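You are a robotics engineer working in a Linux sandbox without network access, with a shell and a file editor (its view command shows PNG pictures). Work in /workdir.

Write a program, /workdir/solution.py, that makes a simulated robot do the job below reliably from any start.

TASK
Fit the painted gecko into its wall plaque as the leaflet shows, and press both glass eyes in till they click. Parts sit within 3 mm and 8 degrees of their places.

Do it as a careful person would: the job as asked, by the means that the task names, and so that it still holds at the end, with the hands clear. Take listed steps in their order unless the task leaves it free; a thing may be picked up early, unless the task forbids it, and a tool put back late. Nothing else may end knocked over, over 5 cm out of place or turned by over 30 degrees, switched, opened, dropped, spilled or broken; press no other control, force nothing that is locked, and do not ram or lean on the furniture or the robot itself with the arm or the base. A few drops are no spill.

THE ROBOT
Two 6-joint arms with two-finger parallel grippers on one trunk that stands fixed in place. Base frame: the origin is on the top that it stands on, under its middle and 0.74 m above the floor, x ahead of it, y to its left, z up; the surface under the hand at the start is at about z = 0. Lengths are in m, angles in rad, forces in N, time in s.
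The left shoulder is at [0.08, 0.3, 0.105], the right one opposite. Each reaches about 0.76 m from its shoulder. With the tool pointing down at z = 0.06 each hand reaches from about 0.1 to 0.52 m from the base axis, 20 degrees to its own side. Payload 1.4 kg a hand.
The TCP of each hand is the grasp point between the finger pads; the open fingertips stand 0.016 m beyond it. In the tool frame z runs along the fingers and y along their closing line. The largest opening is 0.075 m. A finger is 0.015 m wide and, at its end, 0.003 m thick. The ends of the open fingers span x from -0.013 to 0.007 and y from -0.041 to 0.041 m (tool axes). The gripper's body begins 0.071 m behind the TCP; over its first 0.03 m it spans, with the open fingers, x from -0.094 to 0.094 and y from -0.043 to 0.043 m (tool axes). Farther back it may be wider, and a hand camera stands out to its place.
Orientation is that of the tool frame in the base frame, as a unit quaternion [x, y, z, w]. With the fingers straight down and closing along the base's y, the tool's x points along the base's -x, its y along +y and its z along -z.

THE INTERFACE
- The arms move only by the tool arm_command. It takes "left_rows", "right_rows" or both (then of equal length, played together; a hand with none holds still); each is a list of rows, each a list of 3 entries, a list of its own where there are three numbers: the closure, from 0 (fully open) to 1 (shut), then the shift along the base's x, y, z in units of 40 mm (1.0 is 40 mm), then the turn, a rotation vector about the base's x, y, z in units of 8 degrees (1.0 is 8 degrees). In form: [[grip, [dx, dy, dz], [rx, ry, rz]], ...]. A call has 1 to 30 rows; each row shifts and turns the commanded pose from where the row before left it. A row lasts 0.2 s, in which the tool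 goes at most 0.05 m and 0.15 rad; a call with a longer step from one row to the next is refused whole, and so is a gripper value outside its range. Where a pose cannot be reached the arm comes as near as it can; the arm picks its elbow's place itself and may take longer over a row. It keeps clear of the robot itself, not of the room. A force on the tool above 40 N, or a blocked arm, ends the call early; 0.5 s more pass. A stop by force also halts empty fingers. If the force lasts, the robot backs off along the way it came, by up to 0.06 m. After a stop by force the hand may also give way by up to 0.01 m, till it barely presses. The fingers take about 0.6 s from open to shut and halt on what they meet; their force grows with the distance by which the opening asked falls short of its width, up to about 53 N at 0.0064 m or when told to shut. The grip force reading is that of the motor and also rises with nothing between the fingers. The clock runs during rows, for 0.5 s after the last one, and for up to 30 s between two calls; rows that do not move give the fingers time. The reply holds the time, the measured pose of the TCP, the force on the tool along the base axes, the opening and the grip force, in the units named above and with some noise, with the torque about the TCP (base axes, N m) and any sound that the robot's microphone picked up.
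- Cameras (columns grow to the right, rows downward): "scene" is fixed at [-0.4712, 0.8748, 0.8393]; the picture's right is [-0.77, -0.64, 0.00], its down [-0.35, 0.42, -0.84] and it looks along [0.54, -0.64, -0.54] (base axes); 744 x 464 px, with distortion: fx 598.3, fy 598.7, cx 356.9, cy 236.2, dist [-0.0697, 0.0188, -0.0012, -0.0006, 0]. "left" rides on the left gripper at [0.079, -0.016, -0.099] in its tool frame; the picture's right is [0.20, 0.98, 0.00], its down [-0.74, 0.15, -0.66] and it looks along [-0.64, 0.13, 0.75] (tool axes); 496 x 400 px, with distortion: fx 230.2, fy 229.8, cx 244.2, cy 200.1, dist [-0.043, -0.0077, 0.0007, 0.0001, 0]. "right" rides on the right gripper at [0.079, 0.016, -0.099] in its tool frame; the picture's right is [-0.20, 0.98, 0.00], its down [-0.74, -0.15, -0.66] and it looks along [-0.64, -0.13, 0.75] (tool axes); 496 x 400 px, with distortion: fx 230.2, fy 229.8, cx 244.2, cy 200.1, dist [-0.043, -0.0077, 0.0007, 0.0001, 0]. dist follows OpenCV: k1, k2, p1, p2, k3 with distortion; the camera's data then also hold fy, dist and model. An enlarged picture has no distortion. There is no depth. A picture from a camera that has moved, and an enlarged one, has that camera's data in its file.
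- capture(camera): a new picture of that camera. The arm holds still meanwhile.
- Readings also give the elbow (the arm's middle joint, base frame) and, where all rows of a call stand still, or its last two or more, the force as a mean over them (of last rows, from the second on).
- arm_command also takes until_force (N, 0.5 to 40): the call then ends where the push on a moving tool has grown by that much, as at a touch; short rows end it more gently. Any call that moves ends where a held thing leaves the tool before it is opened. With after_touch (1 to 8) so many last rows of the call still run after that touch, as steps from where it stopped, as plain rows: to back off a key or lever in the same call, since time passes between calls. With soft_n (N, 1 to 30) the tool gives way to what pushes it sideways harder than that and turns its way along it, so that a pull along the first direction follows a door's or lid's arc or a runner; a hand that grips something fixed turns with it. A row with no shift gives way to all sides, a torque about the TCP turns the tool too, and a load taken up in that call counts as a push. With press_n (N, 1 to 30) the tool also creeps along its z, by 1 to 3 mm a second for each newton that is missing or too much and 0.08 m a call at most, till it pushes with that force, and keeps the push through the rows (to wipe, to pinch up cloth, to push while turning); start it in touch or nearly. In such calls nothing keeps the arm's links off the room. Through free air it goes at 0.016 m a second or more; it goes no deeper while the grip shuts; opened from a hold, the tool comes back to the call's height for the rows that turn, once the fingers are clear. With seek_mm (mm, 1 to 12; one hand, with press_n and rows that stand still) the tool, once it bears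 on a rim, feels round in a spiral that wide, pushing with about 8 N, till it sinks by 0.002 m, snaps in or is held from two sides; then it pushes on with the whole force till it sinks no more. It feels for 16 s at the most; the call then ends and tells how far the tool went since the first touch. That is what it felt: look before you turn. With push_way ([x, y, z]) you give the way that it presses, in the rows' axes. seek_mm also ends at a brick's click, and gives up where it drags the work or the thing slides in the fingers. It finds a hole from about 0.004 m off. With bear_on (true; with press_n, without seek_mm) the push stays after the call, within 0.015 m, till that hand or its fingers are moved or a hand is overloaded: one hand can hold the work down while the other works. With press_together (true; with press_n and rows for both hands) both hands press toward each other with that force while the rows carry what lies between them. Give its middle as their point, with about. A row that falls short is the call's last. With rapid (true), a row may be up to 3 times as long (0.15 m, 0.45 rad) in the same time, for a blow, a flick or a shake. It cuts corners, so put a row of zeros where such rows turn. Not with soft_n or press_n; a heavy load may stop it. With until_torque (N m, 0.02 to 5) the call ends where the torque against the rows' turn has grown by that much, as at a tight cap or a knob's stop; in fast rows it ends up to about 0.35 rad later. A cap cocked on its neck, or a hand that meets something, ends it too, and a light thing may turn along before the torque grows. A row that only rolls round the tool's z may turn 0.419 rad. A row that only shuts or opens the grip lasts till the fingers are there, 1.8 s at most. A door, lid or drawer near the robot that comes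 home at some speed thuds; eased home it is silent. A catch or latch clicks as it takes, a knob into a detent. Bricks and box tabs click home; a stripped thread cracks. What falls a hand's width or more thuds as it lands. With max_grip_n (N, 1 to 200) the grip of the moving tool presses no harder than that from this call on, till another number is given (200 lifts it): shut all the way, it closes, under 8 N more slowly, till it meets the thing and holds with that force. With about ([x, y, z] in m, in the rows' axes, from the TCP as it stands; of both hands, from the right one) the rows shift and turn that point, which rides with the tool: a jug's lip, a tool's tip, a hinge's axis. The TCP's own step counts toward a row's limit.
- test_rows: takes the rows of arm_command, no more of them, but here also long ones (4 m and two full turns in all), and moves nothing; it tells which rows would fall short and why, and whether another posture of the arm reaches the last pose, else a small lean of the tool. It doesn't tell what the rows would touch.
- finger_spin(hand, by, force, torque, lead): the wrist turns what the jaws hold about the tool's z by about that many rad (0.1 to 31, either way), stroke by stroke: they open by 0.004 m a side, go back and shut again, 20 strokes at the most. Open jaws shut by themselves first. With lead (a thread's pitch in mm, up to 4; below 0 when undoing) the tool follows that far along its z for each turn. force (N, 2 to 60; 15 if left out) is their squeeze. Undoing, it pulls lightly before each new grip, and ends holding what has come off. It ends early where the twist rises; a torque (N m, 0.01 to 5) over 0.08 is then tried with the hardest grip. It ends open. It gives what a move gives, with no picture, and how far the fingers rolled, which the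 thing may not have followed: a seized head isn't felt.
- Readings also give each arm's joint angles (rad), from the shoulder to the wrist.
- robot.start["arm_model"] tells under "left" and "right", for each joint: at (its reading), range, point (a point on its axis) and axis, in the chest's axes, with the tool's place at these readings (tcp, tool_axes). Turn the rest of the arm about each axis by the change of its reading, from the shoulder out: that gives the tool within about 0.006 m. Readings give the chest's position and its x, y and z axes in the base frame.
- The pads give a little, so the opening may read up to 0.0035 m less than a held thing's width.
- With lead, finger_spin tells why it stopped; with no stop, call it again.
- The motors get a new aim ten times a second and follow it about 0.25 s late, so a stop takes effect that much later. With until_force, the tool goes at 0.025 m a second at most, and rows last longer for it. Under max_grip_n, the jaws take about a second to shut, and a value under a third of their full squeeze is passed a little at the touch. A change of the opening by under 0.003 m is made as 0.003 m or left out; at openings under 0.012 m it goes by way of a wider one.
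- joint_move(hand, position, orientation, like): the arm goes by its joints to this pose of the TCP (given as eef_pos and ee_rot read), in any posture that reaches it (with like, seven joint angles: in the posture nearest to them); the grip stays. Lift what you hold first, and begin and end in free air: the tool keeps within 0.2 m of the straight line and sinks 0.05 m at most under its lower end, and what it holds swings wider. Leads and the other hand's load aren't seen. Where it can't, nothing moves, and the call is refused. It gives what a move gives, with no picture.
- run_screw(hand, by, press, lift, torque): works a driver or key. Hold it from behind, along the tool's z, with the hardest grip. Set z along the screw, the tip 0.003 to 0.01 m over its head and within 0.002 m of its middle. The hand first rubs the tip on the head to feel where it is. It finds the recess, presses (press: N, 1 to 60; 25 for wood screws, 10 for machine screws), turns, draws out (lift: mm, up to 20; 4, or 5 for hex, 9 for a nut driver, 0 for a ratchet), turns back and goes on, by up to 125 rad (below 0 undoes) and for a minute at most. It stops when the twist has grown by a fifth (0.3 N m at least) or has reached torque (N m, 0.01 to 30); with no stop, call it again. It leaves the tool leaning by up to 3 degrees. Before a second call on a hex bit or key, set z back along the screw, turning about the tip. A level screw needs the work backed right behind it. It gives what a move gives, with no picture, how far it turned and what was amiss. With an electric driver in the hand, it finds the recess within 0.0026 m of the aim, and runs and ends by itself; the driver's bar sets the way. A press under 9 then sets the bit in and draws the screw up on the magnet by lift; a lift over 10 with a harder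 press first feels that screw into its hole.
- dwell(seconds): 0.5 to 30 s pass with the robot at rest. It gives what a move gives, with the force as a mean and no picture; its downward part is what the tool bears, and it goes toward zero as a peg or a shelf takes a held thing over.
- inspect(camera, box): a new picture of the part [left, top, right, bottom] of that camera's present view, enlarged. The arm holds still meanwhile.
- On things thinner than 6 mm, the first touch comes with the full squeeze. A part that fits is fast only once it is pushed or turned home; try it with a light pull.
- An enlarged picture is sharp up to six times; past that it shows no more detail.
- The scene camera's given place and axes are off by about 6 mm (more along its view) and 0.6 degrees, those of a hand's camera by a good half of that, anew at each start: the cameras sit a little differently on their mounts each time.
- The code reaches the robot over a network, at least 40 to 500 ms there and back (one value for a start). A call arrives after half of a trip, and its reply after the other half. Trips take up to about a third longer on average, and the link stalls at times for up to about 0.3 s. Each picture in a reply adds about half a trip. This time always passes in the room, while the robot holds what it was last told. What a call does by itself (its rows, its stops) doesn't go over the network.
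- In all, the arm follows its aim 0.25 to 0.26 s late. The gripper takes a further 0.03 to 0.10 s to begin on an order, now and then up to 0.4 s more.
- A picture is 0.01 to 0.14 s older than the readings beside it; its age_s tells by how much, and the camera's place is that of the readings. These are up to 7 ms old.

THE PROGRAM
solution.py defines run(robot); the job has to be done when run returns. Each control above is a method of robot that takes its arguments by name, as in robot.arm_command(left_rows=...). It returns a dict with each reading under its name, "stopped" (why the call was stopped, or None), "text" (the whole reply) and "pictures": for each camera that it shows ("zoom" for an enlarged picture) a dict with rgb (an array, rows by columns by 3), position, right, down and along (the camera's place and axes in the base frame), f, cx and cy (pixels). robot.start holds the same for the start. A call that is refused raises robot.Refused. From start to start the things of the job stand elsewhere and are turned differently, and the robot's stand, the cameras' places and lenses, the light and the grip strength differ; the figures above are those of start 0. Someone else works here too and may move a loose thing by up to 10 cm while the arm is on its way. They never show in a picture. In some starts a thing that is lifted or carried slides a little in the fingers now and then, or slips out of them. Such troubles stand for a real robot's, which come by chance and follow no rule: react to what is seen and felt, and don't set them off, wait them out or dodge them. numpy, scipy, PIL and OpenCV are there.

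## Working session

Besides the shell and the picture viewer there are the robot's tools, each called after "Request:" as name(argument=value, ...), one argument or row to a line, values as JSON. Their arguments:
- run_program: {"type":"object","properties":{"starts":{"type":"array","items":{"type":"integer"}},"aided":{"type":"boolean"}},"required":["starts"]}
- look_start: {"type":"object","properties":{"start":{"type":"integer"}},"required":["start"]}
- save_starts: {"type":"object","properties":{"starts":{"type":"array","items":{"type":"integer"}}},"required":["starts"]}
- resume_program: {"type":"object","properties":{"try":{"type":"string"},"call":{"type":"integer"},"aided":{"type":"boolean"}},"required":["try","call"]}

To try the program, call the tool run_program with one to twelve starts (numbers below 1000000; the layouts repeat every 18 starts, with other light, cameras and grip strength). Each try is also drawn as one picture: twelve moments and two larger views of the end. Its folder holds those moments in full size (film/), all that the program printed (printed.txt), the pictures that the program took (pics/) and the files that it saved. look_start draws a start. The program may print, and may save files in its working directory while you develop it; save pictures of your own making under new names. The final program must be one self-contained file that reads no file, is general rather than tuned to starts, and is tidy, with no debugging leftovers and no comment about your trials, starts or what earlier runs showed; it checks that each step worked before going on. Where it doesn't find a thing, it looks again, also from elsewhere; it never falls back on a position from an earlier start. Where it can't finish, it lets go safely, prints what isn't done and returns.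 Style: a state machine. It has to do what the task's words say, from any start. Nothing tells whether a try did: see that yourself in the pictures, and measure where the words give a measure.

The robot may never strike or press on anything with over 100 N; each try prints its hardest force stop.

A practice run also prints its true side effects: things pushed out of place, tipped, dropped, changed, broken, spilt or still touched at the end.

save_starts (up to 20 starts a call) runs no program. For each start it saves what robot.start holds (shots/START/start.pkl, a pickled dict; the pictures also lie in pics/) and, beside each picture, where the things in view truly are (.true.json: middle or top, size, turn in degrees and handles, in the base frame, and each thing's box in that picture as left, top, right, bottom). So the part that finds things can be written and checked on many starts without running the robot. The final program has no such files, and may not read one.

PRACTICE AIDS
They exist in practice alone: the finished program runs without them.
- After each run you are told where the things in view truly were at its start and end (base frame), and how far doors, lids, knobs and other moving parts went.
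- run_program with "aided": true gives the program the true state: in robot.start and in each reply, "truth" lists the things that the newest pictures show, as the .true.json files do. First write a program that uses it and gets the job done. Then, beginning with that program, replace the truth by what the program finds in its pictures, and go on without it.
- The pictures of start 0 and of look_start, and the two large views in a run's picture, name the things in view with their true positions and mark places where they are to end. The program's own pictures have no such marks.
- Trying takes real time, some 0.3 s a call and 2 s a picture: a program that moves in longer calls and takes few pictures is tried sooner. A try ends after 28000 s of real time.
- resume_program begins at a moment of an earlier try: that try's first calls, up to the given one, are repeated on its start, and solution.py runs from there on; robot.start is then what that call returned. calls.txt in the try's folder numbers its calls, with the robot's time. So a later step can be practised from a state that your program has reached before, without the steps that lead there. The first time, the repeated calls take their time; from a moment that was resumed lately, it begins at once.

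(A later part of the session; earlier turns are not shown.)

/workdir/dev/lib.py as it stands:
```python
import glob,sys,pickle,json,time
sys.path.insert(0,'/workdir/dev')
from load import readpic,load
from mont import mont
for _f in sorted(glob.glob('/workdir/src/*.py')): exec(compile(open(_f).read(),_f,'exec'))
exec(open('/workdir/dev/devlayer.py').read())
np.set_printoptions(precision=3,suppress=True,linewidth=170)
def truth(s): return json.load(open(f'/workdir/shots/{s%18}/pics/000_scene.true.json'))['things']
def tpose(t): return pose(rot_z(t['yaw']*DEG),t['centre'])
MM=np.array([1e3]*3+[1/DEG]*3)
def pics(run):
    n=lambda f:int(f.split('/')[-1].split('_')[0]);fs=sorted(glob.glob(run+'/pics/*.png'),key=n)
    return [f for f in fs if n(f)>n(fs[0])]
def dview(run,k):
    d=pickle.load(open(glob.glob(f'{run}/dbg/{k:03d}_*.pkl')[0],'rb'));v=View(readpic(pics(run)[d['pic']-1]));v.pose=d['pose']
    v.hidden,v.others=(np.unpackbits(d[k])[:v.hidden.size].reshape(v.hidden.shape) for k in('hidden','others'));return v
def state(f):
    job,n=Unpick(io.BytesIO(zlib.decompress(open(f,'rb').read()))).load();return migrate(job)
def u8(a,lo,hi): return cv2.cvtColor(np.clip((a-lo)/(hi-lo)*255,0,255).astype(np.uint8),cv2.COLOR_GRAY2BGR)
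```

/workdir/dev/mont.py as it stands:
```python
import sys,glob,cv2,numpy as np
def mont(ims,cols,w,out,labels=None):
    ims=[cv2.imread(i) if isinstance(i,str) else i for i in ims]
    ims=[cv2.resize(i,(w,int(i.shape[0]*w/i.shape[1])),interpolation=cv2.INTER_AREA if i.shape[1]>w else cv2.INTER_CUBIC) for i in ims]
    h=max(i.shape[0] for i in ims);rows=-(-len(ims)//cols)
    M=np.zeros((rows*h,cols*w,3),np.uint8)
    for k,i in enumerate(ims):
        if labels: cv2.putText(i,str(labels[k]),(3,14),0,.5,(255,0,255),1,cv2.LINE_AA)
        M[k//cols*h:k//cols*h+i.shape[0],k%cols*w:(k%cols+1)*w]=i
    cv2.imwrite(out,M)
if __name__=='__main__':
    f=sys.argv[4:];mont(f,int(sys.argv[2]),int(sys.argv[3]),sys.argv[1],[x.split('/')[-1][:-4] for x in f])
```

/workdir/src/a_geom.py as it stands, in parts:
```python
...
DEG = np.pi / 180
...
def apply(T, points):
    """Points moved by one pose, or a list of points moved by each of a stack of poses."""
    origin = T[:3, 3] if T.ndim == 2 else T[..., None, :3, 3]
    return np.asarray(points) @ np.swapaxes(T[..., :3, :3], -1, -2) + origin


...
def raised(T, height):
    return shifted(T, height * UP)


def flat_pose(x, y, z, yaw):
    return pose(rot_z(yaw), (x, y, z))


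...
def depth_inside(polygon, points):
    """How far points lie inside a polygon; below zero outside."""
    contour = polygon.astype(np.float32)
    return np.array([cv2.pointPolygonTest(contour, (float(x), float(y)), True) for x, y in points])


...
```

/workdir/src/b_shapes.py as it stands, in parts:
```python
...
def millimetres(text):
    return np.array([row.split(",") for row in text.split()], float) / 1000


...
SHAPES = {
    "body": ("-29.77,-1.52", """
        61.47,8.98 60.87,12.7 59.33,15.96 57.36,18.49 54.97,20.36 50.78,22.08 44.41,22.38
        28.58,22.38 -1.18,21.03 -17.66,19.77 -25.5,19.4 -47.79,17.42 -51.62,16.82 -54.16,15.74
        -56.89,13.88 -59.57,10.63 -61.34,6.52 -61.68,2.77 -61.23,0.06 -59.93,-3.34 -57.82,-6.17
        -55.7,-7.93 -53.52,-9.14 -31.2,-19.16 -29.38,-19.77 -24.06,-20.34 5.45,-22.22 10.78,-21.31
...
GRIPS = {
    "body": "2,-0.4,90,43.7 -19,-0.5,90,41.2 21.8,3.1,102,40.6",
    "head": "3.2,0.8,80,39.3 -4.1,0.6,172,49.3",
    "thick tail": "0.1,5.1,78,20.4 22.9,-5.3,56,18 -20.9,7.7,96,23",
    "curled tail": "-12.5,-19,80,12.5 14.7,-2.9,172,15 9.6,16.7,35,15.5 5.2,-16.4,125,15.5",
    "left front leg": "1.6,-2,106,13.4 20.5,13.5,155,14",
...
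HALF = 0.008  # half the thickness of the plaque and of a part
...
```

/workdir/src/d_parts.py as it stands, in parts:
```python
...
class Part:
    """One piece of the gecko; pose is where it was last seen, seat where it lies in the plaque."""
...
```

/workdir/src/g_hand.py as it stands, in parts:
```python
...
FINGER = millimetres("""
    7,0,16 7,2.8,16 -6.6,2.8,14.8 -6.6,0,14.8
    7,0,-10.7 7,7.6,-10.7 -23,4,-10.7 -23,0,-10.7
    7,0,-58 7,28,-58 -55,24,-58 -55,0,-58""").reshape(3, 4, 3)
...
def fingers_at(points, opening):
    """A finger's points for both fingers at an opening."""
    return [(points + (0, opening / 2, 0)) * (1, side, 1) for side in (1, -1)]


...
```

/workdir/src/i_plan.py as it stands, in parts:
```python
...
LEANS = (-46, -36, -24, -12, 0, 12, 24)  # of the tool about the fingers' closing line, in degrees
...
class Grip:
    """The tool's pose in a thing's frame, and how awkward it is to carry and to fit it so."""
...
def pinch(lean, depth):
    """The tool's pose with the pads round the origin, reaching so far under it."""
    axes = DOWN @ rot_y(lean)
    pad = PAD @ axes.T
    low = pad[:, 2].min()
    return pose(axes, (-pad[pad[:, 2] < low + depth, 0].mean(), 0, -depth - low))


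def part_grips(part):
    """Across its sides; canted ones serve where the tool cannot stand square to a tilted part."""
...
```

```bash
cd /workdir; ls runs/027_start721/dbg | grep -E "^(08[89]|09[0-4])_.*jpg"; python3 dev/mont.py v/a.png 3 520 runs/027_start721/dbg/088_*.jpg runs/027_start721/dbg/09[0-4]_*.jpg; cat src/i_plan.py
```

```text
088_c318.jpg
089_c321.jpg
090_c324.jpg
091_c326.jpg
092_c337.jpg
093_c339.jpg
094_c345.jpg


# --------------------------------------------------------------------------------------
# Which hand takes a thing how, and where it can put it
# --------------------------------------------------------------------------------------

PAD = np.linspace(*np.linspace(FINGER[:2, 0], FINGER[:2, 3], 30, axis=1), 50).reshape(-1, 3)
GAPS = (0.001, 0.003, 0.005, 0.007, 0.009)  # between a pad and what it is about to take
LEANS = (-46, -36, -24, -12, 0, 12, 24)  # of the tool about the fingers' closing line, in degrees
STYLES = [(0, 0.0085), (0, 0.006)] + [(cant, 0.0075) for cant in (-24, -10, 10, 24)]  # cant and depth of a grip
DETOUR = 2.0  # the cost of setting a thing down on its way


@dataclass
class Grip:
    """The tool's pose in a thing's frame, and how awkward it is to carry and to fit it so."""
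    tool: np.ndarray
    width: float
    cost: float
    fitting_cost: float = 0.0


@dataclass
class Move:
    """A hand takes a thing at the tool's pose pick and brings the thing to the pose goal."""
    cost: float
    hand: Hand
    grip: Grip
    goal: np.ndarray
    final: bool
    pick: np.ndarray = None
    gap: float = 0.0


def pinch(lean, depth):
    """The tool's pose with the pads round the origin, reaching so far under it."""
    axes = DOWN @ rot_y(lean)
    pad = PAD @ axes.T
    low = pad[:, 2].min()
    return pose(axes, (-pad[pad[:, 2] < low + depth, 0].mean(), 0, -depth - low))


def part_grips(part):
    """Across its sides; canted ones serve where the tool cannot stand square to a tilted part."""
    grips = []
    for rank, (x, y, angle, width) in enumerate(millimetres(GRIPS[part.name])):
        for flip, lean, (cant, depth) in itertools.product((-90, 90), LEANS, STYLES):
            sine, cosine = abs(np.sin(cant * DEG)), np.cos(cant * DEG)
            fingers = raised(pinch(lean * DEG, depth + 0.35 * width * sine), HALF)
            tool = flat_pose(x, y, 0, (1000 * angle + flip) * DEG) @ pose(rot_x(cant * DEG)) @ fingers
            cost = 0.3 * ((lean + 4) / 20) ** 2 + 0.3 * rank + 0.6 * (depth < 0.008) + 9 * sine
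            flat = 6 * (lean < -40)  # the camera sees little then, but the arm reaches furthest
            if width * sine < 0.012:
                grips.append(Grip(tool, width * cosine + 2 * HALF * sine, cost + flat, 0.5 * rank + flat))
    return grips


def face_grips(part):
    """For a part that stands on its side: across its faces, at its highest point."""
    rim = apply(part.pose, at_height(part.rim, 0))
    top, facing = rim[rim[:, 2] > rim[:, 2].max() - 0.002], np.arctan2(*part.pose[1::-1, 2])
    top = top[norm(top - part.pose[:3, 3]).argmin()]
    return [Grip(inv(part.pose) @ flat_pose(*top, facing + flip * DEG) @ pinch(lean * DEG, 0.01), 2 * HALF,
                 0.3 * (lean / 20) ** 2, np.inf) for flip in (-90, 90) for lean in (-24, -12, 0, 12)]


def nearly_lying(part):
    """The pose on the table from which a part that stands on its side falls face up."""
    normal = part.pose[:3, 2]
    T = pose(swing(normal, unit(unit(normal * (1, 1, 0)) + 1.4 * UP)) @ part.pose[:3, :3])
    return raised(T, -apply(T, part.corners)[:, 2].min())


def eye_grips(eye):
    """From above when it stands; when it lies, from any side, or so aslant that it can be stood up."""
    def lying(skew, lean):
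        return inv(Eye.resting) @ flat_pose(-0.004, 0, 0.009, skew * DEG) @ pinch(lean * DEG, 0.008)

    width = 2 * EYE_RADIUS
    grips = [Grip(raised(pinch(lean * DEG, 0.005), 0.0073), width, 0.3 * (lean / 20) ** 2) for lean in LEANS[2:-1]]
    for skew, lean in itertools.product(range(0, 360, 30), LEANS):
        span = apply(inv(lying(skew, lean)), Eye.corners)[:, 1]
        tool = lying(skew, lean) @ pose(position=(0, (span.min() + span.max()) / 2, 0))
        grips.append(Grip(tool, np.ptp(span), 0.3 * (lean / 24) ** 2 + 2 * abs(np.sin(skew * DEG)), np.inf))
    for lean in (31, 34, 37, 40, -43, -46, -49):
        tool = lying(180 * (lean > 0), lean)
        tool = raised(tool, -0.0025 - apply(tool, PAD)[:, 2].min())
        grips.append(Grip(tool, width, float(lean < 0), np.inf if eye.propped else 0))
    return grips


def toppling_grips():
    """For an eye that rests on its pupil: from above, leaning so that it can be tipped over."""
    return [Grip(pose(DOWN) @ raised(pinch(lean * DEG, 0.008), -0.0015), 2 * EYE_RADIUS, 0, np.inf)
            for lean in (0, 12, 24)]


class Planner:
    """Weighs the ways to bring one thing to one of its seats, or else nearer to that."""

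    def __init__(self, world, thing, seats):
        self.world, self.thing, self.seats = world, thing, seats
        self.terrain = Terrain(world, without=thing)
        if isinstance(thing, Eye) and tilt_of(thing.pose) > UPENDED:
            self.grips, self.resting = toppling_grips(), thing.toppling
        elif isinstance(thing, Eye):
            self.grips, self.resting = eye_grips(thing), thing.resting
        elif thing.on_edge():
            self.grips, self.resting = face_grips(thing), nearly_lying(thing)
        else:
            self.grips, self.resting = part_grips(thing), thing.resting

    def stance(self, hand, tools, grip):
        """The cost of the tool's poses for the arm and for the gripper's body."""
        leeway = np.minimum(hand.leeway(tools), hand.leeway(raised(tools, HOVER)))
        costs = np.where(leeway > 0.03, 0.03 / np.maximum(leeway - 0.02, 0.01), np.inf)
        within = np.isfinite(costs)
        if not within.any():
            return costs
        room = self.terrain.headroom(self.terrain.wide, tools[within], HOUSING)
        costs[within] += np.interp(room, (0.003, 0.006, 0.012, 0.04), (2, 0.8, 0.25, 0.07), left=np.inf)
        clearance = np.min([hand.clearance(raised(tools[within], z), grip.width + 0.014) for z in (0, HOVER)], 0)
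        costs[within] += np.interp(clearance, (-0.015, -0.005, 0.005, 0.025), (20, 7, 2, 0), left=np.inf)
        for failed_hand, tool, cost in self.world.setbacks:
            if failed_hand is hand:
                costs[(norm(tools[:, :3, 3] - tool[:3, 3]) < 0.02) & (norm(rotvec(inv(tool) @ tools)) < 0.15)] += cost
        return costs

    def gap(self, tools, width):
        """How far the fingers can open beside a thing at each of the tool's poses."""
        free = [self.terrain.headroom(self.terrain.exact, tools, finger_points(width + 2 * gap)) > -0.002
                for gap in GAPS]
        return np.r_[0, GAPS][np.cumprod(free, 0).sum(0)]

    def fitting(self, hand, grip):
        """The cost of the best seat with a grip, and that seat."""
        if not len(self.seats) or np.isinf(grip.fitting_cost):
            return np.inf, None
        tools = self.seats @ grip.tool
        costs = self.stance(hand, tools, grip) + grip.fitting_cost
        costs += np.interp(norm(tools[:, :3, 3] - hand.base), (0.4, 0.47, 0.54), (0, 0.8, 4))  # a long arm is unsteady
        if np.isfinite(costs).any():
            costs += np.interp(self.gap(raised(tools, 0.003), grip.width), (0, 0.001, 0.005), (6, 1.5, 0))
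        return costs.min(), self.seats[costs.argmin()]

    @cached_property
    def stops(self):
        """Poses for the thing on free, level ground, and the cost of the way on from each."""
        terrain, margin = self.terrain, np.ones((31, 31), np.uint8)
        spots = at_height(grid(np.arange(0.14, 0.53, 0.02), np.arange(-0.54, 0.55, 0.02)), 0)
        spots[:, 2] = terrain.ground[terrain.cells(spots)]
        uneven = cv2.dilate(terrain.exact, margin) > cv2.erode(terrain.ground, margin) + 0.001
        free = depth_inside(PLAQUE_OUTLINE, apply(inv(self.world.plaque.pose), spots)[:, :2]) < 0
        for hand in self.world.hands:
            free &= norm(spots - hand.base) > 0.19
        stops = (pose(position=spots[free])[:, None] @ yaws(18) @ self.resting).reshape(-1, 4, 4)
        for point in self.thing.cloud[::len(self.thing.cloud) // 100]:
            stops = stops[~uneven[terrain.cells(apply(stops, point[None])[:, 0])]]
        onward = np.full(len(stops), 8.0) + 10 * norm(stops[:, :2, 3] - self.world.plaque.pose[:2, 3])
        for hand in self.world.hands:
            grips = [(self.fitting(hand, grip)[0] + grip.cost, grip) for grip in self.grips if grip.cost < 2]
            for cost, grip in sorted(grips, key=lambda pair: pair[0])[:6]:
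                if np.isfinite(cost):
                    onward = np.minimum(onward, cost + self.stance(hand, stops @ grip.tool, grip))
        return stops, onward

    def stopping(self, hand, grip):
        """The cost of the best stop with a grip, and that stop."""
        stops, onward = self.stops
        costs = DETOUR + onward + self.stance(hand, stops @ grip.tool, grip)
        costs += norm(stops[:, :2, 3] - self.thing.pose[:2, 3])
        return (costs.min(), stops[costs.argmin()]) if len(stops) else (np.inf, None)

    def onward(self, hand, grip, may_stop=True):
        cost, goal = self.fitting(hand, grip)
        move = Move(cost, hand, grip, goal, True)
        if may_stop and cost > DETOUR + 1:
            cost, goal = self.stopping(hand, grip)
            move = min(move, Move(cost, hand, grip, goal, False), key=lambda move: move.cost)
        return move

    def picks(self):
        """The ways to take the thing where it is, the easiest first."""
        picks = []
        for hand, grip in itertools.product(self.world.hands, self.grips):
            tools = self.thing.alike() @ grip.tool
            costs = self.stance(hand, tools, grip) + grip.cost
            if np.isfinite(costs).any():
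                gaps = self.gap(tools, grip.width)
                costs += np.interp(gaps, (0, 0.001, 0.003, 0.005, 0.009), (9, 5, 2, 0.6, 0))
                costs += 0.3 * norm(rotvec(inv(hand.tool()) @ tools)).clip(0, 0.5)
                best = costs.argmin()
                picks.append((costs[best], hand, grip, tools[best], np.clip(gaps[best] - 0.002, 0.0025, 0.007)))
        return sorted((pick for pick in picks if np.isfinite(pick[0])), key=lambda pick: pick[0])

    def touchdown(self, hand, seat):
        """The shift from an eye's seat to a spot on the head's top at which the fingers have most room."""
        head = self.world.head
        shifts = at_height(0.0065 * circle(16), 0)
        inside = depth_inside(head.outline, apply(inv(head.pose), seat[:3, 3] + shifts)[:, :2])
        room = self.terrain.headroom(self.terrain.exact, shifted(seat @ inv(hand.hold), shifts),
                                     finger_points(hand.width() + 0.004))
        return shifts[(room + np.minimum(inside, 0.006)).argmax()]

    def pressing(self):
        """The hand and the tool's pose for pushing on a seated eye with the shut fingertips."""
        axes = DOWN @ rot_y(np.array([5, -7]) * DEG)
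        tips = pose(axes, EYE_TOP * UP - axes @ FINGERTIP)
        tools = (self.thing.pose @ yaws(24)[:, None] @ tips).reshape(-1, 4, 4)
        costs = np.array([self.stance(hand, tools, Grip(tips, 0, 0)) + np.tile([0, 0.5], 24)
                          + 0.1 * np.nan_to_num(norm(hand.joints_for(tools) - hand.joints()))
                          for hand in self.world.hands])
        which, best = np.unravel_index(costs.argmin(), costs.shape)
        return self.world.hands[which], tools[best]

    def plan(self):
        """The best move, or None."""
        picks, moves = self.picks(), []
        for may_stop, options in ((False, picks), (True, picks[:12])):
            for cost, hand, grip, tool, gap in options:
                if all(move.cost > cost + may_stop * (DETOUR + 1) for move in moves):
                    move = self.onward(hand, grip, may_stop)
                    move.cost, move.pick, move.gap = move.cost + cost, tool, gap
                    moves.append(move)
        return min((move for move in moves if np.isfinite(move.cost)), key=lambda move: move.cost, default=None)
```

View /workdir/v/a.png

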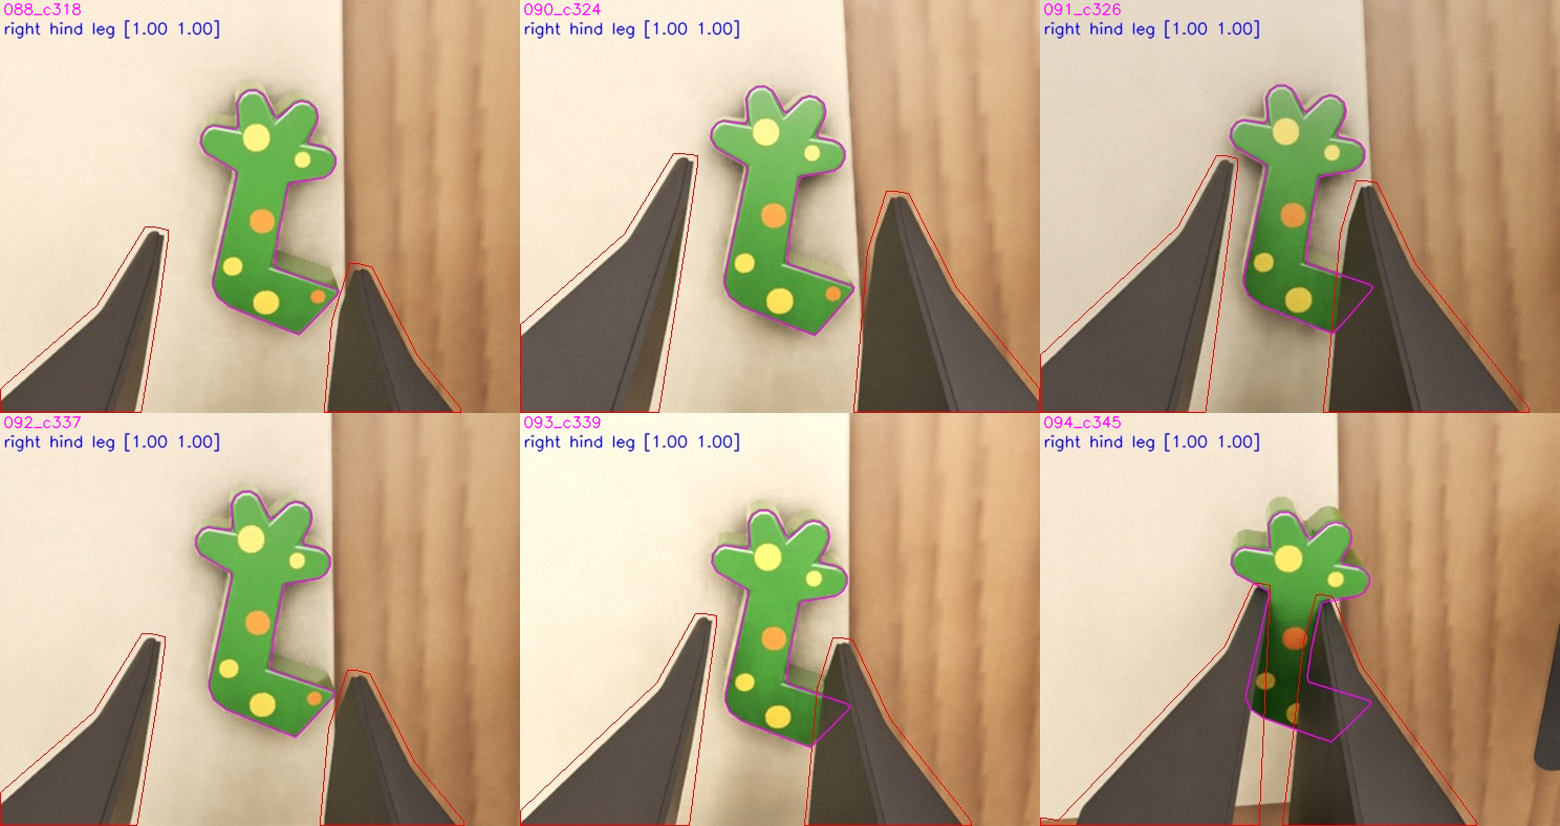

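```bash
cd /workdir; cat src/b_shapes.py | cut -c1-160 | grep -v "^    [-0-9]" ; sed -n 1,60p dev/t_plan.py; sed -n 1,80p src/d_parts.py
```

```text
# --------------------------------------------------------------------------------------
# The kit's shapes, in mm. The plaque's frame has its origin in the plaque's middle, the
# gecko's head towards -x and z up. A part's frame has the same axes once it is fitted.
# --------------------------------------------------------------------------------------

def millimetres(text):
    return np.array([row.split(",") for row in text.split()], float) / 1000


RECESS = millimetres("""

# name: (place in the plaque, outline, painted dots as x, y, radius), in the leaflet's order
SHAPES = {
    "body": ("-29.77,-1.52", """
        61.47,8.98 60.87,12.7 59.33,15.96 57.36,18.49 54.97,20.36 50.78,22.08 44.41,22.38
        28.58,22.38 -1.18,21.03 -17.66,19.77 -25.5,19.4 -47.79,17.42 -51.62,16.82 -54.16,15.74
        -56.89,13.88 -59.57,10.63 -61.34,6.52 -61.68,2.77 -61.23,0.06 -59.93,-3.34 -57.82,-6.17
        -55.7,-7.93 -53.52,-9.14 -31.2,-19.16 -29.38,-19.77 -24.06,-20.34 5.45,-22.22 10.78,-21.31
        32.8,-13.33 54.43,-3.37 57.55,-1.06 59.84,2.02 61.06,5.39""", """
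        30.25,15.94,2.42 48.29,14.6,2.42 -6.3,13.33,3.31 3.53,12.84,2.19 -25.63,11.95,2.02
        13.15,10.37,2.93 -45.35,9.77,2.92 56.72,9.9,1.89 22.88,6.87,2.83 -33.94,5.4,2.93
        45.02,2.03,1.69 12.78,0.71,1.71 31.91,-0.03,1.98 -14.86,-3.2,2.32 -24.87,-3.53,2.06
        -51.1,-4.92,2.15 -40.08,-5.18,2.06 3.19,-8.56,2.14 28.05,-9.78,3.06 -29.85,-11.68,3.12
        17.02,-10.32,1.7 -20.32,-15.87,2.36 8.74,-18.29,1.84"""),
    "head": ("-111.43,6.35", """
        -27.64,7.06 -28.29,5.22 -28.3,2.13 -27.25,-0.39 -25.63,-2.23 -16.28,-10.45 -11.2,-14.54
        -5.94,-16.63 2.98,-19.12 8.94,-20.09 14.54,-19.43 22.17,-17.46 23.2,-16.62 23.13,-15.59
        20.32,-11.87 18.9,-8.11 18.4,-4.6 18.65,-1.76 19.8,1.87 21.84,5.17 23.41,6.7 27.46,9.26
        28.01,10.15 28.02,11.02 26.76,12 19.24,16.85 14.48,18.8 -1.59,20.59 -6.58,19.94
        -11.26,18.02 -24.97,10.1 -26.44,8.85""", """
        -9.66,11.92,2.31 10.43,11.87,2.16 20.56,9.63,2.28 -22.42,5.68,3.18 14.37,1.65,2.01
        3.26,0.07,3.24 -10.81,-3,3.1 14.26,-8.98,2.7"""),
    "thick tail": ("66.47,3.39", """
        -39.7,17.1 -39.79,15.58 -37.37,13.25 -35.98,11.41 -34.26,7.42 -33.76,3.66 -34.24,-0.16
        -35.88,-4.27 -35.88,-5.22 -35.14,-5.96 -33.97,-5.92 -20.88,-3.38 -16.2,-2.31 7.07,-6.02
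        8.14,-6.34 27.21,-18.49 31.18,-19.58 33.15,-19.36 35.93,-18.17 38.28,-15.7 39.2,-13.95
        39.52,-11.73 39.32,-9.58 38.6,-7.4 36.96,-5.28 16.36,10.51 13.56,11.67 -12.88,18.74
        -16.56,19.37 -38.56,17.71""", """
        -22.54,15.36,2.07 -12.31,13.58,2.94 9.95,7.49,3.27 -5.59,6.57,3.23 -18.23,6.05,2.72
        16.07,-1.82,3.16 25.71,-1.8,2.13 31.22,-10.33,1.91"""),
    "curled tail": ("97.78,-36.86", """
        11.32,27.93 10.09,27.53 8.42,23.65 5.6,20.77 3.06,19.52 0.39,18.88 -0.12,17.76 0.12,16.88
        8.75,4.42 7.52,-7.87 -1.57,-14.46 -6.4,-13.8 -16.23,-12.19 -18.07,-12.16 -20.61,-12.84
        -23.06,-15.02 -23.81,-18.03 -23.04,-21.14 -20.76,-23.32 -2.04,-27.23 1.68,-27.34
        4.49,-25.88 5.45,-24.99 17.61,-16.94 19.88,-14.54 20.55,-12.78 23.04,4.26 23.06,8.77
        22.13,10.71""", """
        13.51,16.23,2.27 14.12,4.7,2.88 8.95,-11.4,2.04 -17.14,-17.59,2.41 3.45,-21.98,2.24
        -6.37,-22.7,1.99"""),
    "left front leg": ("-86.98,-41.75", """
        29.85,18.36 29.18,18.88 26.18,19.35 18.09,23.06 16.89,23.06 16.13,22.19 10.25,8.45
        9.55,7.27 -10.36,1.31 -11.13,1.44 -11.92,2.18 -16.2,8.37 -18.61,9.35 -20.64,8.83 -21.79,7.7
        -22.29,6.36 -22.27,5.37 -21.3,1.24 -21.41,0.55 -22.26,0.19 -27.08,0.17 -28.65,-0.79
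        -29.51,-2.42 -29.52,-4.13 -28.57,-5.86 -23.93,-8.08 -23.15,-9.05 -26.45,-13.62 -26.45,-15.6
        -25.83,-16.88 -24.06,-18.21 -21.91,-18.36 -17.84,-16.12 -16.91,-16.11 -15.85,-19.83
        -14.75,-21.6 -13.14,-22.49 -10.81,-22.36 -9.93,-22.06 -8.89,-21.12 -8.49,-19.96 -7.82,-12.6
        -7.22,-11.53 -6.49,-10.91 16.36,-4.88 19.6,-3.04 20.97,-0.98 30,16.93""", """
        18.5,14.53,2.99 11.23,-1.39,1.96 0.32,-2.56,2.31 -17.8,-7.79,2"""),
    "right front leg": ("-67.93,46.36", """
        -12.75,26.4 -13.52,25.64 -14.09,23.8 -13.01,18.78 -14.07,18.1 -19.02,18.12 -20.7,16.97
        -21.57,14.91 -21.21,12.99 -20.37,11.9 -16.19,9.96 -15.47,9.26 -15.6,8.49 -18.7,4.44
        -18.7,2.69 -17.55,0.73 -16.69,0.09 -15.88,-0.21 -14.04,-0.21 -7.23,3.68 -5.8,3.85
        7.98,-8.29 7.93,-9.96 3.97,-26.1 4.63,-27.38 5.76,-27.72 18.85,-26.14 19.22,-24.96
        22.12,-8.37 22.12,-4.29 21.57,-3.05 20.3,-1.14 2.56,13.53 2.21,14.93 4.89,22.01 4.89,23.96
        4.04,25.48 1.94,26.67 -0.51,26.25 -4.11,22.61 -4.66,22.47 -5.27,22.84 -7.21,25.72
        -8.64,26.98 -10.37,27.35""", """
        -10.13,23.78,1.76 -2.75,16.01,3.1 3.3,6.34,3.05 -10.76,6.78,2.32 17.42,-6.73,2.71
        13.84,-18.32,2.51"""),
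    "left hind leg": ("19.50,-40.38", """
        -24.74,21.31 -25.24,19.92 -26.9,2.47 -25.94,-1.21 -24.92,-2.68 -23.06,-4.07 2.8,-15.22
        3.91,-16.61 3.54,-19.06 3.39,-25.21 4.28,-26.77 5.95,-27.59 7.61,-27.6 9.58,-26.58
        12.38,-22 13.11,-22.27 16.51,-25.14 18.66,-25.35 20.71,-24.46 21.76,-22.96 21.96,-20.7
        19.91,-16.58 19.76,-15.94 20.4,-15.3 24.85,-14.24 26.18,-13.23 26.83,-12.02 26.72,-9.62
        25.41,-7.89 20.35,-6.85 19.56,-6.05 19.71,-5.16 21.39,-1.08 21.4,-0.29 20.77,1.43
        19.18,2.61 16.77,2.66 15.49,1.88 10.36,-3.29 9.74,-3.69 8.78,-3.7 -10.44,6.05 -11,6.59
        -11.44,7.65 -8.56,24.47 -8.37,25.99 -9.03,27.02 -11.12,26.4""", """
        -20.02,14.61,2.8 -22.02,2.18,2.19 -13.18,-3.12,2.25 15.3,-6.01,1.96 3.96,-7.02,3.01
        10.58,-16.73,1.91"""),
    "right hind leg": ("10.24,48.77", """
        18.77,25.08 16.98,25.68 14.94,25.3 11.43,21.95 10.52,21.61 7.47,26.25 6.23,26.91 4.24,26.91
        2.46,25.9 1.57,23.64 3.05,15.68 3.02,15.16 2.26,14.4 -21.89,1.57 -23.48,0.39 -25.19,-2.63
        -25.19,-6.88 -20.63,-22.33 -19.21,-26.64 -13.31,-26.6 -4.14,-26.26 -2.88,-25.73
        -3.11,-24.57 -9.09,-8.74 -8.01,-7.33 -3.26,-4.09 -2.64,-3.49 8.89,3.55 9.68,3.32 15.92,-1.8
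        17.88,-2.31 19.83,-1.76 21.15,-0.54 21.63,1.3 21.16,3.13 19.3,6.47 19.91,7.29 23.65,8.35
        24.98,9.12 26.07,10.74 25.94,12.88 25.04,14.42 23.66,15.26 19.33,15.82 18.41,16.35
        20.32,21.6 19.96,23.67""", """
        12.1,16.86,3.1 15.57,5.13,1.83 -2.07,2.28,3.06 -16.01,0.03,2.47 -17.96,-13.38,3.41
        -7.66,-22.72,1.91"""),
}
SOCKETS = millimetres("0.42,11.95,8 0.24,-8.98,8")  # the eyes' holes, in the head's frame

# Where each part has parallel walls: x, y, the closing line's angle in degrees, the width
GRIPS = {
    "body": "2,-0.4,90,43.7 -19,-0.5,90,41.2 21.8,3.1,102,40.6",
    "head": "3.2,0.8,80,39.3 -4.1,0.6,172,49.3",
    "thick tail": "0.1,5.1,78,20.4 22.9,-5.3,56,18 -20.9,7.7,96,23",
    "curled tail": "-12.5,-19,80,12.5 14.7,-2.9,172,15 9.6,16.7,35,15.5 5.2,-16.4,125,15.5",
    "left front leg": "1.6,-2,106,13.4 20.5,13.5,155,14",
    "right front leg": "5.1,2.9,50,13.3 13,-20,168,15",
    "left hind leg": "-3.6,-5.2,64,14 -17.5,18,172,15.5",
    "right hind leg": "-2.5,4.3,120,13.9 -13,-20.5,18,15.7",
}
HALF = 0.008  # half the thickness of the plaque and of a part
BOARD = 0.010  # the height of the boards, and of the recess's floor
from lib import *
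from t_names import LONG
class FakeLink:
    def __init__(s): s.readings=pickle.load(open('shots/0/start.pkl','rb'))
class W:
    def things(s): return s.parts+s.eyes
def world(s,rng):
    w=W();l=FakeLink();w.hands=[Hand(l,'left'),Hand(l,'right')];w.parts=[Part(n) for n in SHAPES];w.eyes=[];w.plaque=Plaque(w.parts);w.head=w.parts[1];w.boards=[];w.suspects=[];w.setbacks=[];w.holders=[]
    for h in w.hands: h.errors[:6]=rng.normal(0,.025,6)
    for t in truth(s):
        T=tpose(t);n=t['name']
        if n in LONG: next(p for p in w.parts if p.name==LONG[n]).pose=T
        elif n=='glass eye':
            e=Eye(w.parts[1]);w.eyes.append(e)
            if t['tilt']<20: e.pose=pose(position=(*t['centre'][:2],.018));w.holders.append(e.pose[:3,3])
            else: e.pose=flat_pose(*t['centre'][:2],t['foot_top_z'][0],t['yaw']*DEG+np.pi)@Eye.resting
        elif 'plaque' in n: w.plaque.pose=T
        elif 'gecko board' in n: w.boards.append(T)
        elif 'leaflet' in n: w.leaflet=flat_pose(*t['centre'][:2],0,(t['yaw']+90)*DEG)@pose(position=(-.0965,0,0))
    return w
def desc(m):
    z=m.grip.tool[:3,:3]
    return '%s%s c%.1f g%.1f cl%.0f'%(m.hand.name[0],'F' if m.final else 's(%.2f,%.2f)'%tuple(m.goal[:2,3]),m.cost,m.grip.cost,min(99,m.hand.clearance(m.pick,m.grip.width+.014)*1e3))
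if __name__=='__main__':
  rng=np.random.default_rng(1)
  for s in map(int,sys.argv[1:]):
    w=world(s,rng);out=[];t0=time.time();free=[0,1]
    for th in w.parts+sorted(w.eyes,key=lambda e:e.standing()):
        o=[]
        for k in range(4):
            if isinstance(th,Eye): seats=np.concatenate([w.parts[1].pose@pose(position=SOCKETS[i])@yaws(24) for i in free])
            else: seats=(w.plaque.pose@th.place)[None]
            m=Planner(w,th,seats).plan()
            if m is None: o.append('NONE');break
            o.append(desc(m) if m.cost>4.5 else '.');th.pose=m.goal
            if m.final:
                if isinstance(th,Eye): free.remove(int(norm(apply(w.parts[1].pose,SOCKETS)-m.goal[:3,3]).argmin()))
                break
        out.append(th.name[:1]+th.name.split()[-2][:1]*1 if ' ' in th.name else th.name);out[-1]+=': '+' > '.join(o)
    print(s,'%.1fs'%(time.time()-t0),' | '.join(out),flush=True)


# --------------------------------------------------------------------------------------
# The gecko's parts: recognised by their painted dots, measured by dots and outline
# --------------------------------------------------------------------------------------

GREEN = 0.02  # from here on View.green is the gecko's paint


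def upright_edges(points, normals, z, *measuring):
    normals = at_height(normals, 0)
    return Edges(at_height(points, z), np.cross(UP, normals), normals, *measuring)


def triangles(points, neighbours, reach):
    """Counter-clockwise triples of points near each other that do not lie on a line."""
    distances = norm(points[:, None] - points)
    found = set()
    for i, row in enumerate(distances):
        near = [j for j in np.argsort(row)[1:neighbours + 1] if row[j] < reach]
        found.update(tuple(sorted((i, j, k))) for j, k in itertools.combinations(near, 2))
    triples = np.array(sorted(found), int).reshape(-1, 3)
    areas = np.linalg.det(points[triples[:, 1:]] - points[triples[:, :1]])
    triples[areas < 0] = triples[areas < 0, ::-1]
    return triples[abs(areas) > 3e-5]


def painted_dots(view):
    """The pixels of the yellow and orange spots that have green paint, or its glare, round them."""
    paint = (view.green > GREEN) & (view.hidden == 0)
    if paint.sum() < 30:
        return np.zeros((0, 2))
    spots = view.on_level(np.argwhere(paint)[::7, ::-1], 0.02) - view.pose[:3, 3]
    scale = view.focal[0] / np.percentile(spots @ view.pose[:3, 2], 10)
    size = int(np.clip(0.005 * scale, 3, 30)) * 2 + 1
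    disc = cv2.getStructuringElement(cv2.MORPH_ELLIPSE, (size, size))
    paint = (view.green > 0.3 * GREEN) & (cv2.dilate(paint.astype(np.uint8), disc, iterations=2) > 0)
    pixels = []
    for image in (view.warm - view.leaf, -2000 * np.clip(view.green, -GREEN, 0.6 * GREEN)):
        bright = cv2.morphologyEx(image, cv2.MORPH_TOPHAT, disc)
        local = cv2.dilate(bright, np.ones((size // 2 | 1,) * 2, np.uint8))
        labels, _ = ndimage.label((bright > np.maximum(14, 0.5 * local)) & (view.hidden == 0))
        for label, box in enumerate(ndimage.find_objects(labels), 1):
            box = tuple(slice(max(span.start - 3, 0), span.stop + 3) for span in box)
            spot = labels[box] == label
            if spot.sum() < max(3, (0.001 * scale) ** 2) or not paint[box].any():
                continue
            ring = ndimage.binary_dilation(spot, iterations=3) & ~ndimage.binary_dilation(spot)
            if paint[box][ring].mean() > 0.6 and paint[box][spot].mean() < 0.7:
                pixel = np.add(ndimage.center_of_mass(bright[box] * spot), (box[0].start, box[1].start))[::-1]
                if all(norm(pixel - other) > 0.002 * scale for other in pixels):
                    pixels.append(pixel)
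    return np.array(pixels).reshape(-1, 2)


class Part:
    """One piece of the gecko; pose is where it was last seen, seat where it lies in the plaque."""

    resting = pose(position=HALF * UP)

    def __init__(self, name):
        place, self.outline, dots = map(millimetres, SHAPES[name])
        self.name, self.pose, self.seat = name, None, None
        self.place = pose(position=(*place[0], BOARD))
        self.dots, self.radii = dots[:, :2], dots[:, 2]
        self.rim, self.outward = along_outline(self.outline, 0.0015)
        self.radius = norm(self.outline).max()
        self.sole = at_height(self.outline, 0)
        self.corners = np.r_[at_height(self.outline, HALF), at_height(self.outline, -HALF)]
        self.cloud = np.vstack([at_height(filled(self.outline, 0.0015), z) for z in (HALF, -HALF)]
                               + [at_height(self.rim, z) for z in np.linspace(-HALF, HALF, 11)])
        self.rings = (self.dots[:, None] + self.radii[:, None, None] * circle(12)).reshape(-1, 2)
        self.inward = np.tile(-circle(12), (len(dots), 1))
        triples = triangles(self.dots, 7, 0.06)
        self.triples = np.vstack([np.roll(triples, k, 1) for k in range(3)])

    def alike(self):
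        return self.pose[None]

    def on_edge(self):
```

```bash
cd /workdir; grep -n -A14 "def depth_inside" src/a_geom.py; cat > dev/t_self.py <<'E'
from lib import *
def overlap(part,grip,gap):
    tip,knee,root=FINGER
    secs=[tip+s*(knee-tip) for s in np.linspace(0,1,14)]
    rows=np.reshape([np.linspace(s[:2],s[:1:-1],12) for s in secs],(-1,3))
    pts=apply(grip.tool,np.vstack(fingers_at(rows,grip.width+2*gap)))
    d=np.minimum(depth_inside(part.outline,pts[:,:2]),HALF-pts[:,2])
    return d.max()
for n in SHAPES:
    p=Part(n);gs=part_grips(p)
    k=0
    for rank,(x,y,angle,width) in enumerate(millimetres(GRIPS[n])):
        for flip in (-90,90):
            row=[]
            for lean in LEANS:
                fingers=raised(pinch(lean*DEG,0.0085),HALF)
                g=Grip(flat_pose(x,y,0,(1000*angle+flip)*DEG)@fingers,width,0)
                row.append('%4.1f/%4.1f'%(overlap(p,g,0.0)*1e3,max(overlap(p,g,gp) for gp in (.003,.005,.007))*1e3))
            print(n.ljust(16),rank,'%3d'%flip,' '.join(row))
E
python3 dev/t_self.py
```

```text
158:def depth_inside(polygon, points):
159-    """How far points lie inside a polygon; below zero outside."""
160-    contour = polygon.astype(np.float32)
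161-    return np.array([cv2.pointPolygonTest(contour, (float(x), float(y)), True) for x, y in points])
162-
163-
164-def filled(polygon, spacing):
165-    """A grid of points that covers a polygon."""
166-    points = grid(*map(np.arange, polygon.min(0), polygon.max(0), (spacing, spacing)))
167-    return points[depth_inside(polygon, points) >= 0]
168-
169-
170-def yaws(count):
171-    return pose(rot_z(np.arange(count) * 2 * np.pi / count))
body             0 -90  0.0/-2.9  0.1/-2.9  0.1/-2.9  0.1/-2.8  0.2/-2.7  0.2/-2.6  0.3/-2.5
body             0  90  0.0/-2.8  0.1/-2.9  0.0/-2.9  0.1/-2.9  0.1/-2.9  0.2/-2.8  0.2/-2.8
body             1 -90  0.1/-2.7  0.2/-2.8  0.2/-2.7  0.2/-2.7  0.3/-2.5  0.4/-2.4  0.6/-2.1
body             1  90  0.1/-2.7  0.1/-2.8  0.1/-2.8  0.1/-2.8  0.2/-2.8  0.3/-2.7  0.4/-2.6
body             2 -90  0.1/-2.4  0.2/-2.6  0.1/-2.7  0.2/-2.7  0.2/-2.8  0.5/-2.5  0.8/-2.2
body             2  90 -0.0/-2.6  0.2/-2.6  0.3/-2.6  0.2/-2.5  0.5/-2.3  0.6/-1.8  0.8/-1.5
head             0 -90  0.0/-3.0  0.0/-3.0 -0.0/-3.0  0.0/-3.0  0.0/-3.0 -0.0/-3.0  0.0/-3.0
head             0  90  0.0/-3.0  0.0/-3.0  0.0/-3.0  0.0/-3.0  0.0/-3.0  0.0/-3.0  0.0/-3.0
head             1 -90  0.2/-1.5  0.3/-1.5  0.4/-1.8  0.4/-1.6  1.2/-0.5  1.8/ 0.2  2.5/ 0.8
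head             1  90 -0.0/-1.5  0.4/-1.3  0.7/-1.5  0.7/-1.3  1.4/-0.5  1.9/ 0.2  2.2/ 0.8
thick tail       0 -90  0.1/-2.8  0.1/-2.9  0.1/-2.8  0.1/-2.9  0.1/-2.8  0.2/-2.2  0.5/-1.6
thick tail       0  90  0.0/-2.8  0.1/-2.8  0.1/-2.8  0.1/-2.8  0.2/-2.7  0.2/-2.6  0.4/-1.7
thick tail       1 -90  0.0/-2.8  0.0/-2.9  0.0/-2.9  0.0/-2.9  0.1/-2.9  0.2/-2.8  0.3/-2.7
thick tail       1  90 -0.0/-2.9  0.1/-2.9  0.1/-2.9  0.1/-2.8  0.2/-2.6  0.2/-1.9  0.7/-1.2
thick tail       2 -90  0.0/-2.5  0.1/-2.6  0.2/-2.6  0.1/-2.3  0.5/-2.1  0.8/-1.4  1.0/-0.9
thick tail       2  90  0.0/-2.3  0.1/-2.6  0.1/-2.8  0.1/-2.7  0.3/-2.5  0.5/-2.4  0.9/-2.0
curled tail      0 -90 -0.0/-2.8  0.0/-2.8  0.0/-2.8  0.1/-2.2  0.1/-1.4  0.5/-0.4  1.2/ 0.5
curled tail      0  90  0.0/-2.0  0.0/-2.9  0.0/-2.9  0.0/-3.0  0.0/-3.0  0.1/-2.3  0.9/-1.1
curled tail      1 -90  0.1/-0.9  0.4/-1.0  0.7/-1.2  0.7/-1.0  1.4/-0.5  1.9/ 0.2  3.0/ 1.0
curled tail      1  90  0.0/-1.2  0.4/-0.8  0.9/-1.0  0.8/-0.7  1.4/-0.2  1.9/ 0.5  2.8/ 1.2
curled tail      2 -90  0.0/-2.7  0.1/-2.8  0.0/-2.7  0.1/-2.2  0.1/-1.5  0.6/-0.6  1.2/ 0.2
curled tail      2  90  0.0/-2.0  0.1/-2.8  0.1/-2.8  0.1/-2.9  0.1/-2.9  0.1/-2.3  1.0/-1.2
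curled tail      3 -90  0.1/-1.0  0.2/-1.5  0.1/-1.4  0.4/-1.5  0.7/-0.5  1.8/ 0.2  3.0/ 0.8
curled tail      3  90 -0.1/-1.3  0.4/-0.8  0.9/-1.1  0.8/-0.8  1.4/-0.3  1.9/ 0.3  2.1/ 1.0
left front leg   0 -90 -0.0/-2.3  0.0/-3.0  0.0/-3.0  0.0/-2.5  0.1/-1.6  0.2/-0.5  0.9/ 0.4
left front leg   0  90  0.0/-2.2  0.0/-3.0  0.0/-3.0  0.0/-2.7  0.0/-1.6  0.2/-0.3  0.8/ 0.8
left front leg   1 -90  0.6/-2.0  0.6/-2.4  0.6/-2.4  0.6/-2.4  0.6/-2.4  0.6/-2.3  0.9/-1.1
left front leg   1  90  0.6/-2.4  0.6/-2.4  0.6/-2.4  0.6/-2.2  0.6/-1.4  0.6/-0.4  1.1/ 0.6
right front leg  0 -90  0.0/-1.5  0.0/-1.9  0.0/-2.4  0.1/-2.0  0.1/-0.5  0.9/ 0.2  1.7/ 0.8
right front leg  0  90  0.0/-1.5  0.0/-1.8  0.0/-2.1  0.0/-1.8  0.3/-0.5  0.9/ 0.2  1.7/ 0.8
right front leg  1 -90  0.0/-2.9  0.1/-2.9  0.0/-2.9  0.1/-2.2  0.0/-1.2  0.2/-0.0  0.9/ 0.8
right front leg  1  90  0.0/-1.9  0.0/-2.9  0.0/-2.9  0.1/-2.9  0.0/-2.9  0.0/-2.3  0.6/-0.9
left hind leg    0 -90  0.1/-2.9  0.1/-2.9  0.1/-2.9  0.1/-2.6  0.1/-1.6  0.2/-0.3  0.8/ 0.8
left hind leg    0  90  0.0/-2.3  0.1/-2.9  0.1/-2.9  0.1/-2.9  0.1/-2.3  0.2/-1.0  0.8/ 0.2
left hind leg    1 -90  0.2/-1.5  0.2/-2.7  0.2/-2.8  0.2/-2.8  0.2/-2.8  0.2/-1.9  0.8/-0.4
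left hind leg    1  90  0.2/-2.5  0.2/-2.6  0.2/-2.7  0.2/-2.0  0.2/-0.7  0.3/ 0.2  1.0/ 0.8
right hind leg   0 -90  0.1/-2.2  0.1/-2.2  0.1/-2.5  0.1/-2.0  0.2/-0.5  0.4/ 0.2  1.3/ 0.8
right hind leg   0  90  0.1/-1.5  0.2/-2.3  0.2/-2.8  0.2/-2.7  0.3/-1.7  0.4/-0.4  1.0/ 0.8
right hind leg   1 -90  0.3/-1.5  0.3/-2.7  0.3/-2.7  0.3/-2.7  0.3/-2.7  0.3/-1.9  0.7/-0.4
right hind leg   1  90  0.3/-2.6  0.3/-2.7  0.3/-2.7  0.3/-2.0  0.3/-0.8  0.3/ 0.2  1.0/ 0.8
```

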